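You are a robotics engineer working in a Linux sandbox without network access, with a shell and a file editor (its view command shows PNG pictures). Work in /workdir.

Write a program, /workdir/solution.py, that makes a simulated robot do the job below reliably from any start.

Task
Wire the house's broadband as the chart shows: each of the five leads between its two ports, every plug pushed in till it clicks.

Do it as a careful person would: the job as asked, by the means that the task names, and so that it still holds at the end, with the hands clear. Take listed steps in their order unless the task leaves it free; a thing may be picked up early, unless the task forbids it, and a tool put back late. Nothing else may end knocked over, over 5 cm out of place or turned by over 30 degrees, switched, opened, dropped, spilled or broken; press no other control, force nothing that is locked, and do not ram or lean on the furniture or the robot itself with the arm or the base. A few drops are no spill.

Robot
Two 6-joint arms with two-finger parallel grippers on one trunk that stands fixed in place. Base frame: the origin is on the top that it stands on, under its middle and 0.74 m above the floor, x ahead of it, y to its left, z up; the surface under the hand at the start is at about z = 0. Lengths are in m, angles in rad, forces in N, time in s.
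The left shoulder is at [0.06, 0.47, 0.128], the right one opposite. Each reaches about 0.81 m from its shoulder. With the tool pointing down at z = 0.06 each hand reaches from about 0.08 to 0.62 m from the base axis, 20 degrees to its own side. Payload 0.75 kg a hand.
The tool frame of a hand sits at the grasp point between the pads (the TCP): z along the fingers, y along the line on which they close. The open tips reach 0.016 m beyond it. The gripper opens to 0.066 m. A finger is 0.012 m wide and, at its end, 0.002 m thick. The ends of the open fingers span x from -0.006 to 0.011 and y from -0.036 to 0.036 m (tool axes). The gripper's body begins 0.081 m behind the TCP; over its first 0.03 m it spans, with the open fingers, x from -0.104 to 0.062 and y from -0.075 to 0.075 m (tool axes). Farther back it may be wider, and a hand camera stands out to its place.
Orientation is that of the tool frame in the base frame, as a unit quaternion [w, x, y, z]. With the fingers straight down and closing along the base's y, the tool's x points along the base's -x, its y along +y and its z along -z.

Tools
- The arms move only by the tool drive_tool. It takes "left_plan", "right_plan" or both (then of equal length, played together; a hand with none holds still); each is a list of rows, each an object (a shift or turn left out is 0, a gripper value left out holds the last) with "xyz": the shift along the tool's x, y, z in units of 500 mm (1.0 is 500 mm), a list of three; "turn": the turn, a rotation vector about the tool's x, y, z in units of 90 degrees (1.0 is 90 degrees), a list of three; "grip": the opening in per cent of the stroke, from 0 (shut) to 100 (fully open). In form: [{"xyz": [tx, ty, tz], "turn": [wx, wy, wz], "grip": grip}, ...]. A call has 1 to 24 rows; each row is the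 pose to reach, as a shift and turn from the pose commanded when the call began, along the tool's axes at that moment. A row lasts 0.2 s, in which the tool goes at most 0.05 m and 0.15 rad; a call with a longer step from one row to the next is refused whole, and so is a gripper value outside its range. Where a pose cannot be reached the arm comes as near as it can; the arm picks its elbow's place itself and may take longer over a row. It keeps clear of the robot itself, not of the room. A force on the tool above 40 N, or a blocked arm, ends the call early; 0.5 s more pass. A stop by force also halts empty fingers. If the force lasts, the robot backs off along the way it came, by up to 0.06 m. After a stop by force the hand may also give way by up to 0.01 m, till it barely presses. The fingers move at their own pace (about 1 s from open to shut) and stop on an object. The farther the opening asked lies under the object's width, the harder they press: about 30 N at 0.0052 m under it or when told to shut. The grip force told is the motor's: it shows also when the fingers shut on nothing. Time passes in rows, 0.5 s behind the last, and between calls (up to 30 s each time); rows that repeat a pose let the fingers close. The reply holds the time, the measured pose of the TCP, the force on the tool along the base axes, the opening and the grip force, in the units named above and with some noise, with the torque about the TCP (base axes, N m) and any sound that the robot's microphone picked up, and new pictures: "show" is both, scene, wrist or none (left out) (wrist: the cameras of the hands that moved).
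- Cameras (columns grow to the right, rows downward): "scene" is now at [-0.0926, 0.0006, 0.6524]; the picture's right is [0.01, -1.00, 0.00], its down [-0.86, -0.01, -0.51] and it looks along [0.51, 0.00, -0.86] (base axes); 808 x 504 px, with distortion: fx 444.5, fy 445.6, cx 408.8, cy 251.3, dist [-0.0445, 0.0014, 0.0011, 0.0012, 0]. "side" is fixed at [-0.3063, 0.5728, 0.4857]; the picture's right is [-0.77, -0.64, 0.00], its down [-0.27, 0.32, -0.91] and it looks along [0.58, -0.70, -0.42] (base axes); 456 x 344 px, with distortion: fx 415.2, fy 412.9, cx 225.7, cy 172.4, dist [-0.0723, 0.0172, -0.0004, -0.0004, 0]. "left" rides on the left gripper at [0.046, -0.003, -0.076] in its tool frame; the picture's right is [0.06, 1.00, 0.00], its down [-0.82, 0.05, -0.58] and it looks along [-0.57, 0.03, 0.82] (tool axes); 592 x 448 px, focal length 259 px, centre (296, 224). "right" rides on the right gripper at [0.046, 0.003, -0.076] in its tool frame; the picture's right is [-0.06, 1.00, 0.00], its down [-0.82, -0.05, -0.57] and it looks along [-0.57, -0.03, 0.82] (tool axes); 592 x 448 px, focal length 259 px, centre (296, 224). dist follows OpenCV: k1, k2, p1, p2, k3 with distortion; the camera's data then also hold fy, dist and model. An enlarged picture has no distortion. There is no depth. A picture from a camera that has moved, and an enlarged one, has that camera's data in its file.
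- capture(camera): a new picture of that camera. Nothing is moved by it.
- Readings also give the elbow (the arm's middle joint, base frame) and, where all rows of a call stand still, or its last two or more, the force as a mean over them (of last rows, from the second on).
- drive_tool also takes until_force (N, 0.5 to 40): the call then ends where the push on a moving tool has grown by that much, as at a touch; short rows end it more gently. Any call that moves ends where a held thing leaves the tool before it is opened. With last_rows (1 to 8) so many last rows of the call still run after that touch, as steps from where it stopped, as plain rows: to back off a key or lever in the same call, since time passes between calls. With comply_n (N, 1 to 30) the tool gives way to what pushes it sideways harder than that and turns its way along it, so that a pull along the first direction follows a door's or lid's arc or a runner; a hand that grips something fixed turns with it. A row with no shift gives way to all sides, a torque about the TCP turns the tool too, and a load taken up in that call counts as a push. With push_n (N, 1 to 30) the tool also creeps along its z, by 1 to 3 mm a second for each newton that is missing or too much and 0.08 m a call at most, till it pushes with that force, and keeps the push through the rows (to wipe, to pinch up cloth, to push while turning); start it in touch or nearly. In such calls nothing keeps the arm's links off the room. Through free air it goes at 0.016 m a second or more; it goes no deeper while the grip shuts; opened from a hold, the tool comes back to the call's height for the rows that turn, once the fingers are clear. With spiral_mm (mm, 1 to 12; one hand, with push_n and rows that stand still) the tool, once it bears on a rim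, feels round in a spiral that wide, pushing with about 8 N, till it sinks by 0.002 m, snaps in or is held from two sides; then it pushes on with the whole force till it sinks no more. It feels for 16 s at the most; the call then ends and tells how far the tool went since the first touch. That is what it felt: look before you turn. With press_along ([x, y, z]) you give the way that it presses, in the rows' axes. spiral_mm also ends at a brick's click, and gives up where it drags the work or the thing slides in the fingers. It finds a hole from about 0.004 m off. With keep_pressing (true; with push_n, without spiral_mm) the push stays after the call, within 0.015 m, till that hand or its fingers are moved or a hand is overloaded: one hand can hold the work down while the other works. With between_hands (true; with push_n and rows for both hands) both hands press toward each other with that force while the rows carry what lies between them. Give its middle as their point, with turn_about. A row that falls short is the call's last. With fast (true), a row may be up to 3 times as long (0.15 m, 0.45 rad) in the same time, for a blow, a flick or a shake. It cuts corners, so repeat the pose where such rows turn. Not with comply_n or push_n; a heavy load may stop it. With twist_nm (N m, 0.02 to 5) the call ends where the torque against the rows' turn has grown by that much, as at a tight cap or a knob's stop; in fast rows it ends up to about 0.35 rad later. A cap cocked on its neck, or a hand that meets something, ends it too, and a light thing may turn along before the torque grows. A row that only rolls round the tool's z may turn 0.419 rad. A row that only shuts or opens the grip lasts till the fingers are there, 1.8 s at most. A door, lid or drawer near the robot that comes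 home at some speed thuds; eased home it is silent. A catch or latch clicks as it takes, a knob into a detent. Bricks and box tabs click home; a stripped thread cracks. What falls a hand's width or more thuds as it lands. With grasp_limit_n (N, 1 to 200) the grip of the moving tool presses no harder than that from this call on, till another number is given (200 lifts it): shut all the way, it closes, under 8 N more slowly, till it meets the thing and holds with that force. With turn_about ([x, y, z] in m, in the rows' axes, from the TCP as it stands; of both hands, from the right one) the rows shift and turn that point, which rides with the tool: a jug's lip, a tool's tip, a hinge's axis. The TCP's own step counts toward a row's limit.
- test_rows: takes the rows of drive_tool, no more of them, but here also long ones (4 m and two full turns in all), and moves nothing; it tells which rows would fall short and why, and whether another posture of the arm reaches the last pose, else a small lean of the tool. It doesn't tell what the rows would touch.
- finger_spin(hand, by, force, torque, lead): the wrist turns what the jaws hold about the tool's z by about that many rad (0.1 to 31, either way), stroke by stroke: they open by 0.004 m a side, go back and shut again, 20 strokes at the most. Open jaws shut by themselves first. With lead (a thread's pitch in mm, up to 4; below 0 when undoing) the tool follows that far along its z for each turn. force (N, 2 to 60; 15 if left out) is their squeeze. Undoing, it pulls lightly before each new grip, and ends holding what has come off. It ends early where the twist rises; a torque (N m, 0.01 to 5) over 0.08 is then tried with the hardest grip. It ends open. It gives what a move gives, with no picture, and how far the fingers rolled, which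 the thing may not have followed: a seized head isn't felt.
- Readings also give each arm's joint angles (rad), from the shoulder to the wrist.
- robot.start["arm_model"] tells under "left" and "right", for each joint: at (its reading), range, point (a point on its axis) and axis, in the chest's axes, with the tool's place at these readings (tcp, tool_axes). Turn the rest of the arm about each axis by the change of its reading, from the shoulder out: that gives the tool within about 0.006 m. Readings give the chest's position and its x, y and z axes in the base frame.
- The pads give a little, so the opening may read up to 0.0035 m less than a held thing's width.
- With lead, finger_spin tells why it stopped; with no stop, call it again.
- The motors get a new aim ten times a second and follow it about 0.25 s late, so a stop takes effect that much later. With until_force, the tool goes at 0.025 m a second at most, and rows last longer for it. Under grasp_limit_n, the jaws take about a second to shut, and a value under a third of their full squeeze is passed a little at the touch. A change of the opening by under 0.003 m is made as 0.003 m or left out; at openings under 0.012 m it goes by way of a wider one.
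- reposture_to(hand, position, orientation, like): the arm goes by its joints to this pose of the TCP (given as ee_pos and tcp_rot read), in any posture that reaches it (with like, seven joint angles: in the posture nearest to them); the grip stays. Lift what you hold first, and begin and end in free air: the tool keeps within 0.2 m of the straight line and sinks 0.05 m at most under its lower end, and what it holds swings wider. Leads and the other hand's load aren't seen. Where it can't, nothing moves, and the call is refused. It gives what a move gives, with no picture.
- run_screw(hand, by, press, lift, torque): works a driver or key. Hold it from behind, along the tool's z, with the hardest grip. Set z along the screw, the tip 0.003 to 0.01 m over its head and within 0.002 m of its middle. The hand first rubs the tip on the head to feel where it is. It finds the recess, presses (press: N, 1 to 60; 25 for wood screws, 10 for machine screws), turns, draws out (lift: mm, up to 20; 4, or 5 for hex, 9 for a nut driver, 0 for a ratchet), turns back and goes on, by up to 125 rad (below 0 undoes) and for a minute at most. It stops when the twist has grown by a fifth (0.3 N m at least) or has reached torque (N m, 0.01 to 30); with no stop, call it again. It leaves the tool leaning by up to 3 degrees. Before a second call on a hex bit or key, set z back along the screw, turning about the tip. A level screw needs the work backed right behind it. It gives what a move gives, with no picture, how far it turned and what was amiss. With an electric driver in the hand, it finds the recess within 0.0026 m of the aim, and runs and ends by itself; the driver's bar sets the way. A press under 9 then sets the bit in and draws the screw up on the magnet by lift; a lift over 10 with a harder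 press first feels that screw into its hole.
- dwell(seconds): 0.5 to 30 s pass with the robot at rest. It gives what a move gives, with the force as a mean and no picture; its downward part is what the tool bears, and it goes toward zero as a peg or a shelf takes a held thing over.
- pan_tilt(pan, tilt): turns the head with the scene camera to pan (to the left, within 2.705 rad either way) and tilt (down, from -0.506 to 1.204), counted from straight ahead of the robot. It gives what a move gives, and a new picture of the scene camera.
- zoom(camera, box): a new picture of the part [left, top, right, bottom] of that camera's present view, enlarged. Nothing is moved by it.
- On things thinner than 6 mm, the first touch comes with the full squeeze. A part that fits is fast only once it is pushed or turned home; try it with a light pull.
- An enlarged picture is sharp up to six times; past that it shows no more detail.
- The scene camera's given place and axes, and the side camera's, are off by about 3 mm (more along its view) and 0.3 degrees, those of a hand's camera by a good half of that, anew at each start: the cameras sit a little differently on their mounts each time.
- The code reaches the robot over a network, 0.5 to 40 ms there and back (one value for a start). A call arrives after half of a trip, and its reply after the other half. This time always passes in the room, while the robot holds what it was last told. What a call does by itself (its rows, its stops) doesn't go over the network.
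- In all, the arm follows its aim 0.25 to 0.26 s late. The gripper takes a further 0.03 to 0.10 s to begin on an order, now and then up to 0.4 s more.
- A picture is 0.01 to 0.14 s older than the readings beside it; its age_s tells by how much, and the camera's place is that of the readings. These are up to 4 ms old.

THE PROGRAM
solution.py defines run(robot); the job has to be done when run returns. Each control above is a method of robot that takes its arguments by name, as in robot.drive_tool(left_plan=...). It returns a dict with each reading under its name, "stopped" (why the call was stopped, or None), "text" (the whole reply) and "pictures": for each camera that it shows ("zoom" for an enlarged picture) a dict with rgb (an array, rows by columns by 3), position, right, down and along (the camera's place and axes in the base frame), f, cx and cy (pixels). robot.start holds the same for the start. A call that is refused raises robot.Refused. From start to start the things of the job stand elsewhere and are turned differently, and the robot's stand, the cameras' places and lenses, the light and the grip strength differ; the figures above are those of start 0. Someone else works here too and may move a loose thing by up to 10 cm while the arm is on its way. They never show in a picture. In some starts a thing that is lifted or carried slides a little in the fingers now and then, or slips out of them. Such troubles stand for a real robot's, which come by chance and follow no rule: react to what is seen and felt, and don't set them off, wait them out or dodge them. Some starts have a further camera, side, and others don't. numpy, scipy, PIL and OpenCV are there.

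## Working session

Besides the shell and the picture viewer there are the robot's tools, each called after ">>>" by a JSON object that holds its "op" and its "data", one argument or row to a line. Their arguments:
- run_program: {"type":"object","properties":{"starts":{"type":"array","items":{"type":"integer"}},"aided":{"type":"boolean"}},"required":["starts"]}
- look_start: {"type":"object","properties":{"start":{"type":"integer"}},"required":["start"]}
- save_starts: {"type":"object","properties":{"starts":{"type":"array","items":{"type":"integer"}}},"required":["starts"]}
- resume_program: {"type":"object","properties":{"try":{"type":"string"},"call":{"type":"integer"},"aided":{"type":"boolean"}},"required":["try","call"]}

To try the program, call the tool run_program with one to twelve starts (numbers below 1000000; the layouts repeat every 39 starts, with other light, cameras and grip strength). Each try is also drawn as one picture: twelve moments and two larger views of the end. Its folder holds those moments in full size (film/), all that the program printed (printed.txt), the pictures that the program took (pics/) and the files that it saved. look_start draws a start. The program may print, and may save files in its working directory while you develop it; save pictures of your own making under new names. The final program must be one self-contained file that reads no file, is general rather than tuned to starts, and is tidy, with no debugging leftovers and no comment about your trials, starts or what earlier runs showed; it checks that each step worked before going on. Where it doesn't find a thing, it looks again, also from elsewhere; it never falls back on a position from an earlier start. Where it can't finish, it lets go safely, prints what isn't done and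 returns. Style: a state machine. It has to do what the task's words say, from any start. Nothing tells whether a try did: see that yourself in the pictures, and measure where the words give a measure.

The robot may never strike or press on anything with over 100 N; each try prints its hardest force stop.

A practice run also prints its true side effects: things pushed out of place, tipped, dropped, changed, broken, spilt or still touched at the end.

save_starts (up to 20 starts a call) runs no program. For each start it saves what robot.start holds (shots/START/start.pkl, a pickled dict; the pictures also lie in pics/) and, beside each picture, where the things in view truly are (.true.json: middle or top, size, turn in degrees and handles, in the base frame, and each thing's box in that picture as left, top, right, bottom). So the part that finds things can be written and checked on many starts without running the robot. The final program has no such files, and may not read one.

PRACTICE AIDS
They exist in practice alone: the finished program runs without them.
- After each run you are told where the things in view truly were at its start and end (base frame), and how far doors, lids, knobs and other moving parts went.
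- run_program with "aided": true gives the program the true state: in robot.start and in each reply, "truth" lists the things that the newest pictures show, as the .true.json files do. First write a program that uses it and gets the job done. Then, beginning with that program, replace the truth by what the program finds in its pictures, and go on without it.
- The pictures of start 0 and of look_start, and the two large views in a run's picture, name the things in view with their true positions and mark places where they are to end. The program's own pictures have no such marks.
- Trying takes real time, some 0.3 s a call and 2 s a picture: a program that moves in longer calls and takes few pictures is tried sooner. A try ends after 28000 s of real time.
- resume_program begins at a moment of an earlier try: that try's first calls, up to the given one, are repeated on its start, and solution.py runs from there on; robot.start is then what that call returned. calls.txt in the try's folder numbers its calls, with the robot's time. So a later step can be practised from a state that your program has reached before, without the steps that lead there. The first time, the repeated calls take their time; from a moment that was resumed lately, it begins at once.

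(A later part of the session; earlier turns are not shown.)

```bash
cd /workdir && cat src/d_survey.py src/e_arm.py
```

```text
# ------------------------------------------------- what the head camera shows

BOARD_FRONT = 0.02                # how far the wooden base stands out before the ports
LEAD_LENGTH, CORD_STEP = 0.45, 0.005
FEET = np.array([[-0.06, 0], [0.06, 0.47], [0.06, -0.47]])  # where the head's mast and the two arms stand
FOOT_RADIUS = 0.125
TABLE = (-0.06, 0.62, -0.56, 0.56)  # the part of the top that is searched: x from, x to, y from, y to


def from_robot(points):
    """How far places on the table lie from the robot's feet, or from the strips behind them."""
    return norm(np.maximum(points[..., None, :2] - FEET, [0, -np.inf])).min(-1) - FOOT_RADIUS


class Head:
    def __init__(self, robot):
        self.robot, self.view, self.angles = robot, None, None

    def turn(self, pan, tilt):
        if (pan, tilt) != self.angles:
            self.view, self.angles = View(self.robot.pan_tilt(pan=pan, tilt=tilt)["pictures"]["scene"]), (pan, tilt)

    def zoom(self, points):
        """An enlarged picture that holds these points."""
        pixels = self.view.pixels(move(inv(self.view.T), points))
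        size = np.array([self.view.width, self.view.height])
        half = size / 2 * np.clip((np.ptp(pixels, axis=0) / size).max(), 1 / 6, 1)
        middle = ((pixels.min(0) + pixels.max(0)) / 2).clip(half, size - half)
        box = np.r_[middle - half, middle + half].round().astype(int).tolist()
        return View(self.robot.zoom(camera="scene", box=box)["pictures"]["zoom"])


@dataclass
class Plug:
    colour: str
    T: np.ndarray
    score: float


class Survey:
    """The table as some pictures show it: where each lead's colour lies, and the loose plugs."""

    def __init__(self, views, board):
        self.xs, self.ys = np.arange(*TABLE[:2], MM), np.arange(*TABLE[2:], MM)
        self.places = grid(self.xs, self.ys, [LYING_HEIGHT]).reshape(len(self.xs), len(self.ys), 3)
        on_board = move(inv(board), self.places)
        beside = (on_board[..., 1] < BOARD_ENDS[0]) | (on_board[..., 1] > BOARD_ENDS[1])
        self.before = -on_board[..., 0]
        self.low = ((self.before - 0.03) / 0.08).clip(0.2, 1)  # how near to the table a wired cord hangs
        searched = ((self.before > -0.025) | beside) & (from_robot(self.places) > 0)
        self.open = searched & ((self.before > BOARD_FRONT) | beside)
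        margins = []
        for view in views:
            pixels = view.pixels(move(inv(view.T), self.places))
            margins.append(np.minimum(pixels, [view.width - 1, view.height - 1] - pixels).min(2))
        self.source = np.where(searched & (np.max(margins, 0) > 1), np.argmax(margins, 0), -1)
        self.white = np.median(np.concatenate([
            sample(view.rgb, view.pixels(move(inv(view.T), self.places[self.open & (self.source == k)][::17])))
            for k, view in enumerate(views)]), 0)
        self.tones = [Tones(view, self.white, 0.75) for view in views]
        image = np.zeros(self.places.shape, np.float32)
        for k, tones in enumerate(self.tones):
            image[self.source == k] = tones.at(inv(tones.view.T), self.places[self.source == k])[0]
        self.maps = {colour: likeness(image, colour) for colour in HUES}
        self.maps["grey"] *= 1 - ndimage.maximum_filter(self.maps["blue"], 7)  # a blue cord's rim looks grey
        self.plugs = {colour: self.find_plugs(colour) for colour in HUES if colour != "grey"}
        for plug in itertools.chain(*self.plugs.values()):  # so does every plug's nose
            nose = norm(self.places - move(plug.T, NOSE.mean(0))) < 12 * MM
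            self.maps[plug.colour][nose] = np.maximum(self.maps[plug.colour], self.maps["grey"])[nose]
            self.maps["grey"][nose] = 0
        self.plugs["grey"] = self.find_plugs("grey")

    def find_plugs(self, colour):
        """The plugs of a colour, the clearest first."""
        thick = blur(self.maps[colour], 3.5)
        thick *= blur(thick, 12) < 0.7
        peaks = np.argwhere((thick > 0.55) & (thick == ndimage.maximum_filter(thick, 21)) & (self.source >= 0))
        taken, found = [], []
        for i, j in sorted(peaks.tolist(), key=lambda at: (not self.open[at[0], at[1]], -thick[at[0], at[1]])):
            place, tones = self.places[i, j], self.tones[self.source[i, j]]
            if len(taken) == 18 or any(norm(place - other) < 10 * MM for other in taken):
                continue
            taken.append(place)
            to_camera = inv(tones.view.T)
            poses = [to_camera @ pose(place, (0, 0, yaw)) @ pose(-BOOT.mean(0)) for yaw in np.arange(0, 360, 12) * DEG]
            near = grid(np.arange(-12, 13, 2), np.arange(-12, 13, 2), [0])
            near = near[thick[(i + near[:, 0]).clip(0, len(self.xs) - 1), (j + near[:, 1]).clip(0, len(self.ys) - 1)] > 0.45]
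            score, T = best_pose(tones, poses, near * MM @ to_camera[:3, :3].T, colour)
            if score > 0.4:
                poses = [T @ pose(turn=(0, 0, yaw)) for yaw in np.arange(-9, 10, 3) * DEG]
                near = grid(np.arange(-3, 3.1, 0.75), np.arange(-3, 3.1, 0.75), [0])
                score, T = best_pose(tones, poses, near * MM @ to_camera[:3, :3].T, colour)
                found.append(Plug(colour, tones.view.T @ T, score))
        plugs = []
        for plug in sorted(found, key=lambda plug: -plug.score):
            middle = move(plug.T, BOOT.mean(0))
            if plug.score > 0.55 and all(norm(move(other.T, BOOT.mean(0)) - middle) > 12 * MM for other in plugs):
                plugs.append(plug)
        return plugs

    def at(self, image, points):
        """A map's values at places on the table."""
        return sample(np.asarray(image, np.float32), (points[..., 1::-1] - [self.ys[0], self.xs[0]]) / MM)

    def follow(self, colour, start, way):
        """The course of a cord from a place and heading on, across the gaps where it is hidden."""
        cord, turns = blur(self.maps[colour], 1.2), np.linspace(-0.36, 0.36, 7)
        courses, headings, scores = start[None, None, :2], np.array([way]), np.zeros(1)
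        best = (0.0, courses[0])
        for _ in range(int(LEAD_LENGTH / CORD_STEP)):
            headings = (headings[:, None] + turns).ravel()
            ends = np.repeat(courses[:, -1], len(turns), 0) + CORD_STEP * np.c_[np.cos(headings), np.sin(headings)]
            scores = (scores[:, None] - 2 * turns ** 2).ravel() + self.at(cord, ends) - 0.25
            order = np.argsort(-scores)
            cells = np.c_[ends / (2 * MM), headings / 0.15][order].round()
            kept = order[np.sort(np.unique(cells, axis=0, return_index=True)[1])[:200]]
            courses = np.concatenate([courses[kept // len(turns)], ends[kept, None]], 1)
            headings, scores = headings[kept], scores[kept]
            best = max(best, (scores[0], courses[0]), key=lambda entry: entry[0])
        return best[1]

    def whole_course(self, colour):
        """The course of a cord from end to end, for when neither of its plugs shows."""
        cord = blur(self.maps[colour], 1.2) * self.open
        start = self.places[np.unravel_index(cord.argmax(), cord.shape)]
        part = max((self.follow(colour, start, way) for way in np.arange(0, 360, 45) * DEG), key=len)
        return self.follow(colour, part[-1], heading(part[-min(4, len(part))] - part[-1]))

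    def hidden_by(self, upper, lower, course):
        """The points on the lower lead's course at which the upper one shows in its stead."""
        points = np.linspace(course, np.r_[course[1:], course[-1:]], 5, endpoint=False, axis=1)
        shown = (self.at(self.maps[upper], points) - self.at(self.maps[lower], points)).clip(0).sum(1)
        return np.flatnonzero(shown > 0.7)

    def hanging(self, colour):
        """The map of a lead that hangs from its ports, as it would show from straight above."""
        eye = self.tones[0].view.T[:3, 3]
        height = np.interp(self.before, [0.04, 0.1, 0.19], [PORT_HEIGHT, 0.038, LYING_HEIGHT])
        return self.at(self.maps[colour], eye + (self.places - eye) * ((eye[2] - LYING_HEIGHT) / (eye[2] - height))[..., None])

    def shows_plug(self, colour, T):
        """How much of a boot of this colour shows at a pose: up to 1, and 1 where it is out of sight."""
        points = move(T, grid(np.arange(-22, -5, 2), [-4, 0, 4], [6]) * MM)
        seen = [tones.at(inv(tones.view.T), points) for tones in self.tones]
        return max((likeness(tones, colour).mean() for tones, usable in seen if usable.all()), default=1)


# ------------------------------------------------------------------- the arms

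JOINTS = [0, 1, 3, 4, 5, 6]                                   # the six that move, of the seven that are read
SAG = np.array([0, 24, 17.7, 70, 46, 0]) * 1e-3               # how far a joint gives to its load (rad)
FRICTION = np.array([2.5, 1.9, 8, 3, 3.2, 2.6]) * 1e-3        # how far it trails its aim (rad),
LOADED_FRICTION = np.array([0, 15.6, 0, 0, 0, 0]) * 1e-3      # and how much farther under its load
STIFFNESS = np.array([60, 300, 350, 75, 140, 10])             # N m per rad
MOST_GIVE = 0.069                                             # how far the tool's aim may lie beyond it
FIRM_TOUCH = 12                                               # a force that the joints' friction does not explain
HAND_MIDDLE = np.array([-0.008, 0, -0.11])                    # where the hand's weight acts, tool frame
OPEN = 0.066
FINGER_TIP = np.array([[8.5, 0, 16], [-1.5, 0, 16]]) * MM     # the corners of a finger's end, tool frame
# Points on the gripper's body, and on it and the half-open fingers, tool frame.
BODY = grid(range(-104, 63, 15), range(-75, 76, 15), [-81]) * MM
HAND = np.r_[BODY, np.array([(x, side * y, z) for z in range(16, -82, -6) for side in (-1, 1)
                             for x in np.linspace(-4.3 + 0.17 * z, 10.1 - 0.1 * z, 3)
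                             for y in np.linspace(13, 13 + np.interp(z, [-81, -30, 16], [45, 38, 2]), 7)]) * MM]


class Trouble(Exception):
    """A step did not work."""


class Stopped(Trouble):
    """The robot ended a move early."""


def tool_turn(lean):
    """The tool's axes with the fingers down and leaning forward by this angle."""
    return rot((0, -lean, 0)) @ np.diag([-1.0, 1.0, -1.0])


def above(T, height):
    return pose((0, 0, height)) @ T


def behind_tool(T, distance):
    return T @ pose((0, 0, -distance))


def line(start, end, pace):
    """The poses after start on the straight way to end, at most pace apart."""
    step = difference(start, end)
    rows = int(max(1, np.ceil(norm(step[:3]) / pace), np.ceil(norm(step[3:]) / min(0.14, 4.5 * pace))))
    return [stepped(start, step * k / rows) for k in range(1, rows + 1)]


def finger_edges(width):
    """The outline of the fingers' ends, as the hand's camera sees it."""
    edges, y = Edges(), width / 2 / MM + 0.15
    for s in (-1, 1):
        scale = np.array([1, s, 1]) * MM
        edges.line(scale * [7.5, y, 16], scale * [-0.5, y, 16], (0, -s, 0), 10, 1)
        edges.line(scale * [-1.8, y, 14], scale * [-5.25, y, -6], (-1, 0, 0), 12, 1)
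        edges.line(scale * [8.7, y + 3.6, 14], scale * [10.1, y + 14.8, 0], (1, 0, 0), 12, 1)
    return edges.table()


class Chain:
    """The kinematics of an arm."""

    def __init__(self, model, chest):
        self.at = np.array(model["at"])[JOINTS]
        self.limits = np.array(model["range"])[JOINTS]
        self.points = move(chest, np.array(model["point"])[JOINTS])
        self.axes = unit(np.array(model["axis"])[JOINTS]) @ chest[:3, :3].T
        self.tool = chest @ pose(model["tcp"], rotvec(np.array(model["tool_axes"]).T))
        self.wrist = move(inv(self.tool), self.points[4])
        self.span = norm(np.diff(self.points[[1, 2, 4]], axis=0)).sum()

    def forward(self, q):
        """The tool's pose, the joints' axes and a point on each."""
        T, axes, points = np.eye(4), [], []
        for turn, axis, point in zip(rot(self.axes * (q - self.at)[:, None]), self.axes, self.points):
            axes.append(T[:3, :3] @ axis)
            points.append(move(T, point))
            T = T @ pose(point - turn @ point, turn)
        return T @ self.tool, np.array(axes), np.array(points)

    def inverse(self, T, q):
        """The joint angles for a pose, found from q on, or None."""
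        for _ in range(40):
            now, axes, points = self.forward(q)
            error = np.r_[T[:3, 3] - now[:3, 3], rotvec(T[:3, :3] @ now[:3, :3].T)]
            if norm(error) < 1e-5:
                return q
            J = np.c_[np.cross(axes, now[:3, 3] - points), axes].T
            step = np.linalg.solve(J.T @ J + 1e-4 * np.eye(6), J.T @ error)
            q = (q + step * min(1, 0.4 / norm(step))).clip(*self.limits.T)
        return None

    def lead(self, q, way, push=None):
        """How far the motors must aim beyond q for the joints to get there, each turning its way (-1 to 1).
        push is a point in the tool's frame and the force that it is to press with."""
        tool, axes, points = self.forward(q)
        elbow, wrist, hand = (np.cross(axes, place - points)[:, 2] for place in (points[2], points[4], move(tool, HAND_MIDDLE)))
        load = 0.5 * elbow * (np.arange(6) < 2) + 0.5 * wrist + hand
        torque = 0 if push is None else np.cross(axes, move(tool, push[0]) - points) @ push[1]
        return SAG * load + way * (FRICTION + LOADED_FRICTION * np.abs(load)) + torque / STIFFNESS

    def ease(self, T):
        """From 0 to 1: how far a pose lies from a stretched arm, a straight wrist, the joints' ends and the robot's body."""
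        wrist, shoulder = move(T, self.wrist), self.points[1]
        stretch = (self.span - norm(wrist - shoulder) - 0.006) / 0.03
        room = min(norm(wrist[:2] - FEET[0]) - 0.15, norm((wrist - shoulder)[:2]) - 0.135,
                   norm((move(T, BODY) - shoulder)[:, :2]).min() - 0.1) / 0.04
        if min(stretch, room) <= 0:
            return 0.0
        q = self.inverse(T, self.at)
        if q is None:
            return 0.0
        ends = (np.abs(q[:, None] - self.limits).min() - 0.08) / 0.2
        return float(np.clip(min(stretch, room, ends, (q[4] - 0.08) / 0.3), 0, 1))


class Arm:
    """One arm. Poses passed in and out are true ones: the readings, corrected by what the hand's camera has seen."""

    def __init__(self, robot, side):
        self.robot, self.side = robot, side
        self.sign = 1 if side == "left" else -1
        start = robot.start
        self.chain = Chain(start["arm_model"][side], pose(start["chest position"], np.array(start["chest axes"]).T))
        self.offset, self.twist, self.clicked = np.zeros(3), np.eye(3), False
        self.note(start)
        self.aim, self.aim_lost = self.read, True
        self.wide = View(start["pictures"][side])
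        self.mount = self.camera = inv(self.read) @ self.wide.T
        self.white = None

    def note(self, reply):
        side = self.side
        w, x, y, z = reply[side + "_tcp_rot"]
        self.reply = reply
        self.clicked |= any(line.startswith("heard") and "snap" in line for line in reply["text"].splitlines())
        self.read = pose(reply[side + "_ee_pos"], Rotation.from_quat([x, y, z, w]).as_matrix())
        self.force = np.array(reply[side + "_wrist_force"], float)
        self.width = reply[side + "_gripper_width"]
        self.q = np.array(reply[side + "_joint angles"])[JOINTS]

    def true(self, T):
        return pose(T[:3, 3] + self.offset, T[:3, :3] @ self.twist)

    def as_read(self, T):
        return pose(T[:3, 3] - self.offset, T[:3, :3] @ self.twist.T)

    @property
    def tool(self):
        return self.true(self.read)

    def correct(self, view, truly):
        """Takes note that the camera truly was at this pose when it took the picture."""
        read, tool = self.as_read(view.T @ inv(self.camera)), truly @ inv(self.camera)
        self.offset, self.twist = tool[:3, 3] - read[:3, 3], rot(rotvec(read[:3, :3].T @ tool[:3, :3]))

    def ease(self, *poses):
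        least = 1.0
        for T in poses:
            least = least and min(least, self.chain.ease(self.as_read(T)))
        return least

    def drive(self, aims, opening=None):
        """Sends the motors through these aims (as read)."""
        aims = [aim for a, b in zip([self.aim] + aims, aims) for aim in line(a, b, 0.048)]
        for first in range(0, len(aims), 24):
            rows = []
            for aim in aims[first:first + 24]:
                step = difference(self.aim, aim)
                rows.append({"xyz": (step[:3] / 0.5).tolist(), "turn": (step[3:] / (np.pi / 2)).tolist()})
                if opening is not None:
                    rows[-1]["grip"] = float(np.clip(100 * opening / OPEN, 0, 100))
            self.note(self.robot.drive_tool(**{self.side + "_plan": rows}))
            self.aim = aim
            if self.reply["stopped"] or "out of reach" in self.reply["text"]:
                self.aim_lost = True
                trace("stopped", self.reply["stopped"])
                raise Stopped(f"the {self.side} arm {self.reply['stopped'] or 'fell short of its aim'}")

    def go(self, *targets, pace=0.03, opening=None, push=None):
        """Moves in straight lines through the targets, with the motors' aims making up for sag and friction."""
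        if self.aim_lost:
            self.relax()
        aims, start, q = [], self.read, self.q
        for target in map(self.as_read, targets):
            places = [start] + line(start, target, pace)
            postures = []
            for place in places:
                q = self.chain.inverse(place, q)
                if q is None:
                    raise Trouble(f"the {self.side} arm does not reach that far")
                postures.append(q)
            ways = (np.diff(postures, axis=0) * len(places) / 0.002).clip(-1, 1)
            aims += [self.chain.forward(q + self.chain.lead(q, way, push))[0] for q, way in zip(postures, [0.8 * ways[0], *ways])]
            start = target
        self.drive(aims + aims[-1:], opening)

    def settle(self, target, tolerance, **options):
        """Goes to a pose; where something light holds the tool off it, aims a little beyond. Gives what it is still off by."""
        beyond = np.zeros(3)
        for _ in range(3):
            self.go(pose(beyond) @ target, **options)
            error = (self.tool - target)[:3, 3]
            if norm(error) < tolerance or self.force @ unit(error) > FIRM_TOUCH:
                break
            beyond = (beyond - 0.8 * error).clip(np.array([-6, -6, -3]) * MM, 6 * MM)
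        return error

    def relax(self):
        """Takes all push off the tool where it stands. After this the motors' aim is known again."""
        q = self.chain.inverse(self.read, self.q)
        q = self.q if q is None else q
        like = np.zeros(7)
        like[JOINTS] = q + self.chain.lead(q, 0)
        aim = self.chain.forward(like[JOINTS])[0]
        with suppress(self.robot.Refused):  # close to the robot's body, where the arm halts without any push
            self.note(self.robot.reposture_to(hand=self.side, position=aim[:3, 3].tolist(), like=like.tolist(),
                                              orientation=np.roll(Rotation.from_matrix(aim[:3, :3]).as_quat(), 1).tolist()))
        self.aim, self.aim_lost = aim, False

    def grip(self, opening):
        self.drive([self.aim], opening)

    def press(self, targets, point, force):
        """Moves slowly through the targets while a point, given in the tool's frame, presses with this force,
        or with as much of it as the soft joints allow."""
        rest, loaded = (self.chain.forward(self.q + self.chain.lead(self.q, 0, push))[0] for push in (None, (point, force)))
        self.go(*targets, pace=3 * MM, push=(point, force * MOST_GIVE / max(norm((loaded - rest)[:3, 3]), MOST_GIVE)))

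    def park(self):
        """Goes up and aside, out of the head camera's view of the table."""
        self.go(pose((0.24, self.sign * 0.45, 0.22), tool_turn(0)), opening=OPEN)
        self.aim_lost = True  # the other arm's calls may set this one's aim anew

    def look(self, at, zoom):
        """A picture of the hand's camera, enlarged about a point, with the mask of what the fingers hide."""
        size = np.array([self.wide.width, self.wide.height])
        half = size / (2 * zoom)
        middle = self.wide.pixels(move(inv(self.tool @ self.camera), at)).clip(half, size - half)
        box = np.r_[middle - half, middle + half].round().astype(int).tolist()
        view = View(self.robot.zoom(camera=self.side, box=box)["pictures"]["zoom"])
        view.T = self.true(view.T @ inv(self.mount)) @ self.camera
        hidden = np.zeros((view.height, view.width), np.uint8)
        inner = self.width / 2 / MM + 0.2
        finger = np.array([[9, inner, 16.3], [-1.8, inner, 16.3], [-16.5, inner, -70], [-16.5, inner + 200, -70],
                           [15, inner + 47, -40]]) * MM
        for s in (-1, 1):
            corners = view.pixels(move(inv(self.camera), finger * [1, s, 1]))
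            cv2.fillPoly(hidden, [corners.round().astype(np.int32)], 1)
        return view, hidden.astype(np.float32)

    def colour_held(self, expected):
        """The colour of the cord between the shut fingers. A grey one cannot be told from them."""
        view, _ = self.look(move(self.tool, FINGER_TIP[0]), 3.5)
        tones, _ = Tones(view, self.white, 0.1).at(inv(self.camera), grid(range(0, 11), [-0.7, 0, 0.7], range(6, 16)) * MM)
        shares = {colour: likeness(tones, colour).mean() * (colour != "grey") + 0.2 * (colour == expected) for colour in HUES}
        trace("pinch", expected, {k: round(float(v), 2) for k, v in shares.items()}, view=view)
        return max(shares, key=shares.get)

    def find_fingers(self):
        """Finds how the camera sits on the hand, from where it sees the open fingers; tells whether it could."""
        view, _ = self.look(move(self.tool, FINGER_TIP[1]), 1.8)
        table, given = finger_edges(self.width), inv(self.mount)
        fit = fit_edges(view, given, lambda _: table, (given, np.full(6, 0.003)), np.array([7, 5, 3, 2, 1.5, 1]) * MM)
        trace("fingers", self.side, fit.share(), difference(given, fit.T), view=view, fits=[fit])
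        if fit.share() > 0.75:
            self.camera = inv(fit.T)
        return fit.share() > 0.75
```

```bash
cd /workdir && cat src/f_plan.py
```

```text
# ---------------------------------------------------- choosing what to do next

LEANS = np.array([30, 25, 35, 20, 40, 45]) * DEG  # of a hand that brings a plug to its port
STEEP_LEANS = np.array([10, 0]) * DEG
SLEEVE_END = 0.03  # how far behind a plug its cord can first be taken
HANGING = 0.11    # taken so far behind its plug, a leg hangs free and untwists
CLEAR_BY = 0.052  # how far the hand comes and goes along its fingers, so as to pass the plugs in the ports
HOVER = 0.072     # from how far back along its fingers it first looks at what it is to take
CARRY_HEIGHT = 0.088
NEAREST = 0.03    # how far before the robot's middle a lead has to lie to be taken


def grasp_pose(lean):
    """The tool in a plug's frame, with the finger ends just above the table and behind the boot's front."""
    corners = FINGER_TIP @ tool_turn(lean).T
    return pose((-6.7 * MM - corners[:, 0].max(), 0, -4.8 * MM - corners[:, 2].min()), tool_turn(lean))


def ahead(T, distance):
    return T @ pose((distance, 0, 0))


@dataclass
class Hook:
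    """Where a lead's end runs over a leg of another lead and then under it, like a link of a chain."""
    colour: str        # of the other lead
    leg: np.ndarray    # a frame along that leg
    side: int          # the side of the leg on which the end would lie free
    pivot: np.ndarray  # where it runs under


@dataclass
class End:
    """A loose end of a lead."""
    colour: str
    port: str
    plug: np.ndarray    # its pose, if it shows
    course: np.ndarray  # the cord, from the plug on
    cost: float
    under: dict = None  # for each other lead: the points of the course at which that one lies on top
    hook: Hook = None


@dataclass
class Step:
    """One errand: an arm takes a lead's end, to wire it, lay it elsewhere or draw it out from under others."""
    errand: str
    end: End
    spot: np.ndarray  # what the fingers take: the plug's frame, or a like one on its cord
    behind: float     # how far behind the plug that is
    cost: float = 0
    slant: float = 0  # for turning a lead over: the way in which its legs lie from the spot; they are laid the other way
    arm: Arm = None
    grasp: np.ndarray = None


class Planner:
    """Weighs the errands that the table offers."""

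    def __init__(self, arms, board, chart):
        self.arms, self.board, self.chart = arms, board, chart
        self.table, self.ends, self.leads, self.wired = None, [], {}, set()
        self.tried = []                           # the port and the spot of each errand so far
        self.overturned = dict.fromkeys(chart, 0)  # how often a lead's plugs were found the wrong way up

    def next_step(self, table):
        self.table = table
        self.leads = {colour: table.hanging(colour) if self.begun(colour) else table.maps[colour] for colour in self.chart}
        self.ends = [end for colour in self.chart for end in self.loose_ends(colour)]
        self.find_crossings()
        turns = self.order_costs()
        hooked = {colour for end in self.ends if end.hook for colour in (end.colour, end.hook.colour)}
        steps = [step for end in self.ends for step in self.steps_for(
            end, 8 if end.hook else end.cost + turns.get(end.colour, 0) + 20 * (end.colour in hooked))]
        steps.sort(key=lambda step: step.cost)
        trace("survey", survey=table, steps=steps)
        best = None
        for step in steps:
            if best and step.cost >= best.cost:
                break
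            if self.choose_grasp(step):
                if step.errand != "wire":
                    step.cost += (self.place_for if step.errand == "lay" else self.draw_for)(step, inv(step.grasp))[0]
                if step.cost < (best.cost if best else np.inf):
                    best = step
        if best:
            self.tried.append((best.end.port, best.spot[:2, 3].copy()))
            self.overturned[best.end.colour] *= best.behind < HANGING
        return best

    def on_board(self, points):
        return move(inv(self.board), points)

    def lying(self, x, y, yaw):
        """The pose of a plug on the table, from its place and heading in the board's frame."""
        return self.board @ flat_pose(x, y, LYING_HEIGHT - PORT_HEIGHT, yaw)

    def begun(self, colour):
        return bool(self.wired & set(self.chart[colour]))

    def other_port(self, end):
        return next(name for name in self.chart[end.colour] if name != end.port)

    # How the leads lie

    def course_from(self, colour, port):
        return self.table.follow(colour, port_pose(self.board, port)[:3, 3], yaw_of(self.board) + np.pi)

    def loose_ends(self, colour):
        ports = self.chart[colour]
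        free = [port for port in ports if port not in self.wired]
        plugs = [plug.T for plug in self.table.plugs[colour] if plug.score > (0.7 if colour == "grey" else 0.6)]
        plugs = [plug for plug in plugs if self.table.at(self.table.open, move(plug, BOOT.mean(0))) > 0.5][:len(free)]
        ends = [(plug, self.table.follow(colour, plug[:3, 3], yaw_of(plug) + np.pi)) for plug in plugs]
        if len(free) == 1:
            ends.append((None, self.course_from(colour, ports[1 - ports.index(free[0])])[::-1]))
        elif free and len(plugs) < 2:
            course = ends[0][1] if ends else self.table.whole_course(colour)
            ends += [(None, course[::-1]), (None, course)][:2 - len(plugs)]
        for k, (plug, course) in enumerate(ends):
            if len(free) == 1:
                yield End(colour, free[0], plug, course, 4 * (plug is None))
            elif len(course) > 8:
                # A lead is best begun with the plug that draws its loop open, which leaves the other one in the clear.
                end = flat_pose(*course[0], 0, heading(course[0] - course[8]))
                rest = ends[1 - k][1][:1] if len(plugs) == 2 else course
                bend = np.diff(np.unwrap(heading(np.diff(course, axis=0).T))).sum()  # over half a turn where the legs cross
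                outward = np.sign(bend if abs(bend) > np.pi else (course[0] - rest.mean(0)) @ end[:2, 1])
                port = ports[int(outward < 0)]
                opening = outward * (PORTS[port] - self.on_board(end[:3, 3])[1])
                short = (PORTS[ports[0]] - PORTS[ports[1]] - 0.07) / 2 - opening
                cost = 4 * (plug is None) + np.clip(short, 0, 0.03) / 0.02 + np.clip(-opening, 0, 0.12) / 0.02
                # On its tether, the other plug has to come within reach of an arm that gets to its port.
                farthest = self.lying(-0.1, PORTS[port] - outward * 0.255, -outward * 0.85)
                yield End(colour, port, plug, course, cost + 4 * (not self.handy(self.takers(ports[int(outward > 0)]), [farthest])))

    def find_crossings(self):
        """Notes where each end lies under other leads, and which ends are hooked through one another."""
        cords = {colour: np.vstack([np.ones((1, 2))] + [end.course for end in self.ends if end.colour == colour]
                                   + [self.course_from(colour, port) for port in self.wired & set(ports)])
                 for colour, ports in self.chart.items()}
        for end in self.ends:
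            end.under = {other: [k for k in self.table.hidden_by(other, end.colour, end.course)
                                 if norm(cords[other] - end.course[k]).min() < 9 * MM] for other in cords}
        for end, other in itertools.permutations([end for end in self.ends if not self.begun(end.colour)], 2):
            under, crossed = (min(ks, default=0) for ks in (end.under[other.colour], other.under[end.colour]))
            over = norm(end.course[:under + 1] - other.course[crossed])
            straight = all(norm(course[k] - course[0]) > 0.8 * k * CORD_STEP for course, k in ((end.course, under), (other.course, crossed)))
            if straight and over.min() < 9 * MM and over.argmin() < under - 2:
                leg = flat_pose(*other.course[0], LYING_HEIGHT, heading(other.course[0] - other.course[crossed]))
                end.hook = Hook(other.colour, leg, -np.sign((end.course[0] - other.course[0]) @ leg[:2, 1]), end.course[under])

    def covered(self, end):
        """The points of an end's course at which any other lead lies on top."""
        return np.array(sorted(itertools.chain(*end.under.values())), int)

    # The order of the leads

    def hindrance(self, first, later):
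        """How much a lead, hanging from its two ports, will be in the way of one that is wired after it."""
        left, right = (PORTS[name] for name in self.chart[first])
        half, along = (left - right) / 2, np.linspace(-1, 1, 101)
        loop = np.c_[-0.034 - (0.215 - 0.42 * half) * (1 - np.abs(along) ** (0.24 / half)), right + half * (1 + along)]
        left, right = (PORTS[name] for name in self.chart[later])
        cost = any(right < PORTS[name] < left for name in self.chart[first]) * (0.093 / (left - right)) ** 2
        cost += 3 * any(end.under[later] for end in self.ends if end.colour == first)
        for end in self.ends:
            if end.colour == later and end.plug is not None:
                x, y, _ = self.on_board(move(end.plug, GRASPED))
                cost += np.exp(-(norm(loop - (x, y)).min() / 0.035) ** 2) + 0.3 * (x > np.interp(y, loop[:, 1], loop[:, 0]))
        return cost

    def order_costs(self):
        """For each lead that is not begun: the cost of beginning it next. Begun ones are to be finished first."""
        waiting = [colour for colour in self.chart if not self.begun(colour)]
        pairs = {pair: self.hindrance(*pair) for pair in itertools.permutations(waiting, 2)}
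        totals = {order: sum(pairs[pair] for pair in itertools.combinations(order, 2)) for order in itertools.permutations(waiting)}
        return {colour: 22 + 5 * (min(totals[order] for order in totals if order[0] == colour) - min(totals.values()))
                for colour in waiting}

    # Where to take a lead

    def steps_for(self, end, cost):
        course, covered, overturned, steps = end.course, self.covered(end), self.overturned[end.colour] > 1, []
        if end.plug is not None:
            steps += [Step("wire", end, end.plug, 0, 30 * bool(end.hook)), Step("lay", end, end.plug, 0, 1.5),
                      Step("lay", end, ahead(end.plug, -SLEEVE_END), SLEEVE_END, 1.7)]
        for k in range(9, min(46, len(course) - 4), 2):
            spot = flat_pose(*course[k], CORD_RADIUS, heading(course[k - 1] - course[k + 3]))
            steps.append(Step("draw", end, spot, k * CORD_STEP, 3 + k / 20) if (covered < k).any() else
                         Step("lay", end, spot, k * CORD_STEP, 1.5 + (k / 14) ** 2))
            if overturned and k > 34 and not self.begun(end.colour):
                slant = heading((course.mean(0) - course[k]) @ spot[:2, :2])
                steps.append(Step("lay", end, spot, k * CORD_STEP, 8 - 16 * abs(np.sin(slant)), slant))
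        high, low = self.other_leads(end.colour, False), self.other_leads(end.colour, True)
        weights = self.table.at(self.table.low, course[covered]) if len(covered) else 0
        # A loose lead that lies on top would be dragged along, and is better taken away first.
        dragged = min((min(points) for colour, points in end.under.items() if points and not self.begun(colour)), default=np.inf)
        steps = [step for step in steps if step.spot[0, 3] > NEAREST]
        for step in steps:
            step.cost += 25 * (dragged * CORD_STEP < step.behind + 0.05) + 12 * (overturned and step.behind < HANGING)
            beyond = covered * CORD_STEP - step.behind  # a cord that lies across just behind the fingers would be lifted too
            step.cost += cost + (step.errand != "draw") * (8 * weights * (beyond >= 0) * (2 - beyond / 0.04).clip(0, 1)).max(initial=0)
            step.cost += 10 * self.crowding(high if step.behind else low, step.spot)
            step.cost += sum(0.5 + 4 * (norm(at - step.spot[:2, 3]) < 12 * MM) for name, at in self.tried if name == end.port)
        return steps

    def other_leads(self, colour, lying):
        """A map of the other leads; if lying, the cords that hang high from their ports count for little."""
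        return np.max([lead * (self.table.low if lying and self.begun(other) else 1)
                       for other, lead in self.leads.items() if other != colour], 0).astype(np.float32)

    def crowding(self, others, spot, margin=0):
        """About how many cords lie where the fingers would come down on this spot."""
        points = grid(np.arange(-20 - margin, 2 + margin), np.arange(-14 - margin, 15 + margin), [0]) * MM
        return float(self.table.at(others, move(spot, points)).mean() / 0.2)

    def crossings(self, others, start, end):
        """About how many cords lie across the straight way between two poses."""
        points = np.linspace(start[:3, 3], end[:3, 3], int(norm((end - start)[:2, 3]) / MM) + 1)
        return float(self.table.at(others, points).sum() / 7)

    def hand_is_clear(self, tool):
        """Whether the hand keeps off the table, the board, its boxes and the plugs in them, on its way down to this pose."""
        x, y, z = self.on_board(np.vstack([move(behind_tool(tool, back), HAND) for back in (0, 0.015, 0.03)])).T
        hit = (y > BOARD_ENDS[0]) & (y < BOARD_ENDS[1]) & np.where(z < -0.033, x > -0.023, (x > -0.004) & (z < 0.036))
        for port in self.wired:
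            hit |= (x > -0.038) & (np.abs(z) < 0.01) & (np.abs(y - PORTS[port]) < 0.01)
        return not hit.any() and move(tool, BODY)[:, 2].min() > 0.01

    def port_ease(self, arm, port, grasp):
        seat = port_pose(self.board, port)
        return arm.ease(seat @ grasp, ahead(seat, -0.05) @ grasp)

    def takers(self, port):
        """The arms and grasps with which a plug is easily brought to this port."""
        return [(arm, grasp) for arm in self.arms for grasp in map(grasp_pose, LEANS[[0, 3, 4]])
                if self.port_ease(arm, port, grasp) > 0.3]

    @staticmethod
    def handy(takers, rests):
        """Whether one of the takers reaches a plug in all of these poses, with a little to spare."""
        return any(arm.ease(*(pose((0.012, -0.016 * arm.sign, 0)) @ rest @ grasp for rest in rests),
                            *(behind_tool(rest @ grasp, HOVER + 0.01) for rest in rests)) > 0.35 for arm, grasp in takers)

    def choose_grasp(self, step):
        """Gives the step the arm and the lean that suit it best; tells whether any do."""
        choices, port = [], step.end.port
        leans = np.r_[LEANS, STEEP_LEANS] if step.behind else LEANS
        for arm, (rank, lean) in itertools.product([step.arm] if step.arm else self.arms, enumerate(leans)):
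            grasp = grasp_pose(lean)
            tool = step.spot @ grasp
            ease = self.hand_is_clear(tool) and arm.ease(tool, behind_tool(tool, CLEAR_BY))
            if step.errand == "wire" and ease:
                ease = min(ease, self.port_ease(arm, port, grasp))
            far = behind_tool(tool, HOVER)
            if ease > 0.3 and arm.ease(far, above(far, 0.04)):
                lever = abs(port_pose(self.board, port)[1, 3] - arm.chain.points[0][1])
                choices.append((1 - ease + 0.05 * rank + lever, arm, grasp))
        if choices:
            _, step.arm, step.grasp = min(choices, key=lambda choice: choice[0])
        return bool(choices)

    # Where to bring a lead

    def slack(self, step, point):
        """How much cord is to spare between a lead's wired end and the fingers at this point."""
        other = self.other_port(step.end)
        used = norm(port_pose(self.board, other)[:3, 3] - point) if other in self.wired else 0
        return LEAD_LENGTH - step.behind - used

    def carry_height(self, step, *tools):
        """The height at which the step's plug hangs free, as far as the arm and the cord allow it over these poses."""
        for height in np.arange(step.behind + 0.04, CARRY_HEIGHT, -0.01):
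            raised = [above(tool, height) for tool in tools]
            if step.arm.ease(*raised) and all(self.slack(step, tool[:3, 3]) > 0.07 for tool in raised):
                return height
        return CARRY_HEIGHT

    def draw_for(self, step, held):
        """Where to draw a cord along the table for its plug to come out from under other leads.
        Gives the cost and the tool's pose there."""
        covered, others = self.covered(step.end), self.other_leads(step.end.colour, False)
        last = covered[covered * CORD_STEP < step.behind].max()
        pivot, best = step.end.course[last], (np.inf, step.spot @ inv(held))
        for turn, length in grid(np.arange(-60, 61, 30) * DEG, np.arange(0.04, 0.21, 0.04)):
            there = ahead(step.spot @ pose(turn=(0, 0, turn)), -length)
            drawn = norm(there[:2, 3] - pivot) - (step.behind - last * CORD_STEP)
            cost = abs(last * CORD_STEP + 0.05 - drawn) / 0.04 + abs(turn) + 2 * self.crossings(others, step.spot, there)
            tool = there @ inv(held)
            if drawn > 0.02 and cost < best[0] and self.slack(step, there[:3, 3]) > 0.05 and step.arm.ease(tool, above(tool, 0.09)) > 0.2:
                best = cost, tool
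        return best

    def places_to_unhook(self, step, others):
        """Places across the leg of the other lead, from where the plug's cord passes under that lead only."""
        leg, side, pivot = step.end.hook.leg, step.end.hook.side, step.end.hook.pivot
        for x, y in grid(np.arange(-0.16, 0.13, 0.01), side * np.array([0.028, 0.036, 0.044])):
            at = move(leg, (x, y, 0))
            place = flat_pose(*at, heading(unit(at[:2] - pivot) + leg[:2, 0]))
            if self.on_board(at)[0] < -0.07 and (at[:2] - pivot) @ leg[:2, 0] > 0.03:
                yield abs(norm(at[:2] - pivot) - norm(step.end.course[0] - pivot)) / 0.03 + 5 * self.crowding(others, place, 8), [place]

    def places_by_port(self, step, others):
        """Clear places before the board: for each its cost, and how the plug may come to lie there."""
        end, other = step.end, self.other_port(step.end)
        outward, tied = np.sign(PORTS[end.port] - PORTS[other]), other in self.wired
        now = self.on_board(ahead(step.spot, step.behind)[:3, 3])[:2]
        middle = self.on_board([*end.course[:43][-1], 0])[:2]
        pivots = [self.on_board([*end.course[k], 0])[:2] for k in self.covered(end)[:1] if k < 36]
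        over = [self.leads[colour] for colour, points in end.under.items() if min(points, default=36) < 36]
        for x, y in grid(-np.arange(0.085, 0.31, 0.015), PORTS[end.port] + np.arange(-0.27, 0.28, 0.015)):
            span = outward * (y - PORTS[other])
            # Once it is let go, the springy cord turns the plug outward by about this angle.
            sprung = min(max(tied * (2.4 * span - 5.2 * x - 0.37), outward * heading((x, y) - middle) - 0.14), 1.2)
            place = self.lying(x, y, 0.7 * outward * sprung)
            taken = ahead(place, -step.behind)
            if taken[0, 3] < NEAREST or from_robot(taken[:3, 3]) < 0.6 * step.behind:
                continue
            if tied and (span < 0.06 or np.hypot(x, span) > 0.35 or self.slack(step, taken[:3, 3]) < 0.08):
                continue
            cost = 5 * self.crowding(others, ahead(place, 0.005), 12) + norm(now - (x, y)) / 0.2 + abs(y - PORTS[end.port]) / 0.4
            cost += 0.4 * self.crossings(others, step.spot, taken) + 0.8 * self.crossings(others, place, ahead(taken, -0.08))
            cost += sum(norm(at - place[:2, 3]) < 0.03 for name, at in self.tried if name == end.port)
            cost += max(np.hypot(x, span) - 0.29, 0) / 0.01 if tied else max(outward * (now[1] - y), 0) / 0.04
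            cost += 4 * sum(self.crossings(lead, step.spot, taken) for lead in over)  # it would wind round these
            cost += sum(max(0.08 - ((x, y) - pivot) @ unit(now - pivot), 0) / 0.01 for pivot in pivots)
            yield cost, [place, place @ pose(turn=(0, 0, outward * (0.3 * sprung + 0.15)))]

    def place_for(self, step, held):
        """A place for the step's plug, if possible one from where an arm can take it to its port.
        Gives its cost and the tool's pose there; where there is none, the pose where it was taken."""
        places, makeshift = (self.places_to_unhook, 0) if step.end.hook else (self.places_by_port, 12)
        takers, best = self.takers(step.end.port), (np.inf, step.spot @ inv(held))
        for cost, rests in sorted(places(step, self.other_leads(step.end.colour, False)), key=lambda entry: entry[0]):
            if cost >= best[0]:
                break
            tool = ahead(rests[0], -step.behind) @ pose(turn=(0, 0, step.slant)) @ inv(held)
            cost += 0 if self.handy(takers, rests) else makeshift
            if cost < best[0] and self.hand_is_clear(tool) and step.arm.ease(tool, above(tool, CARRY_HEIGHT)) > 0.3:
                best = cost, tool
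        return best
```

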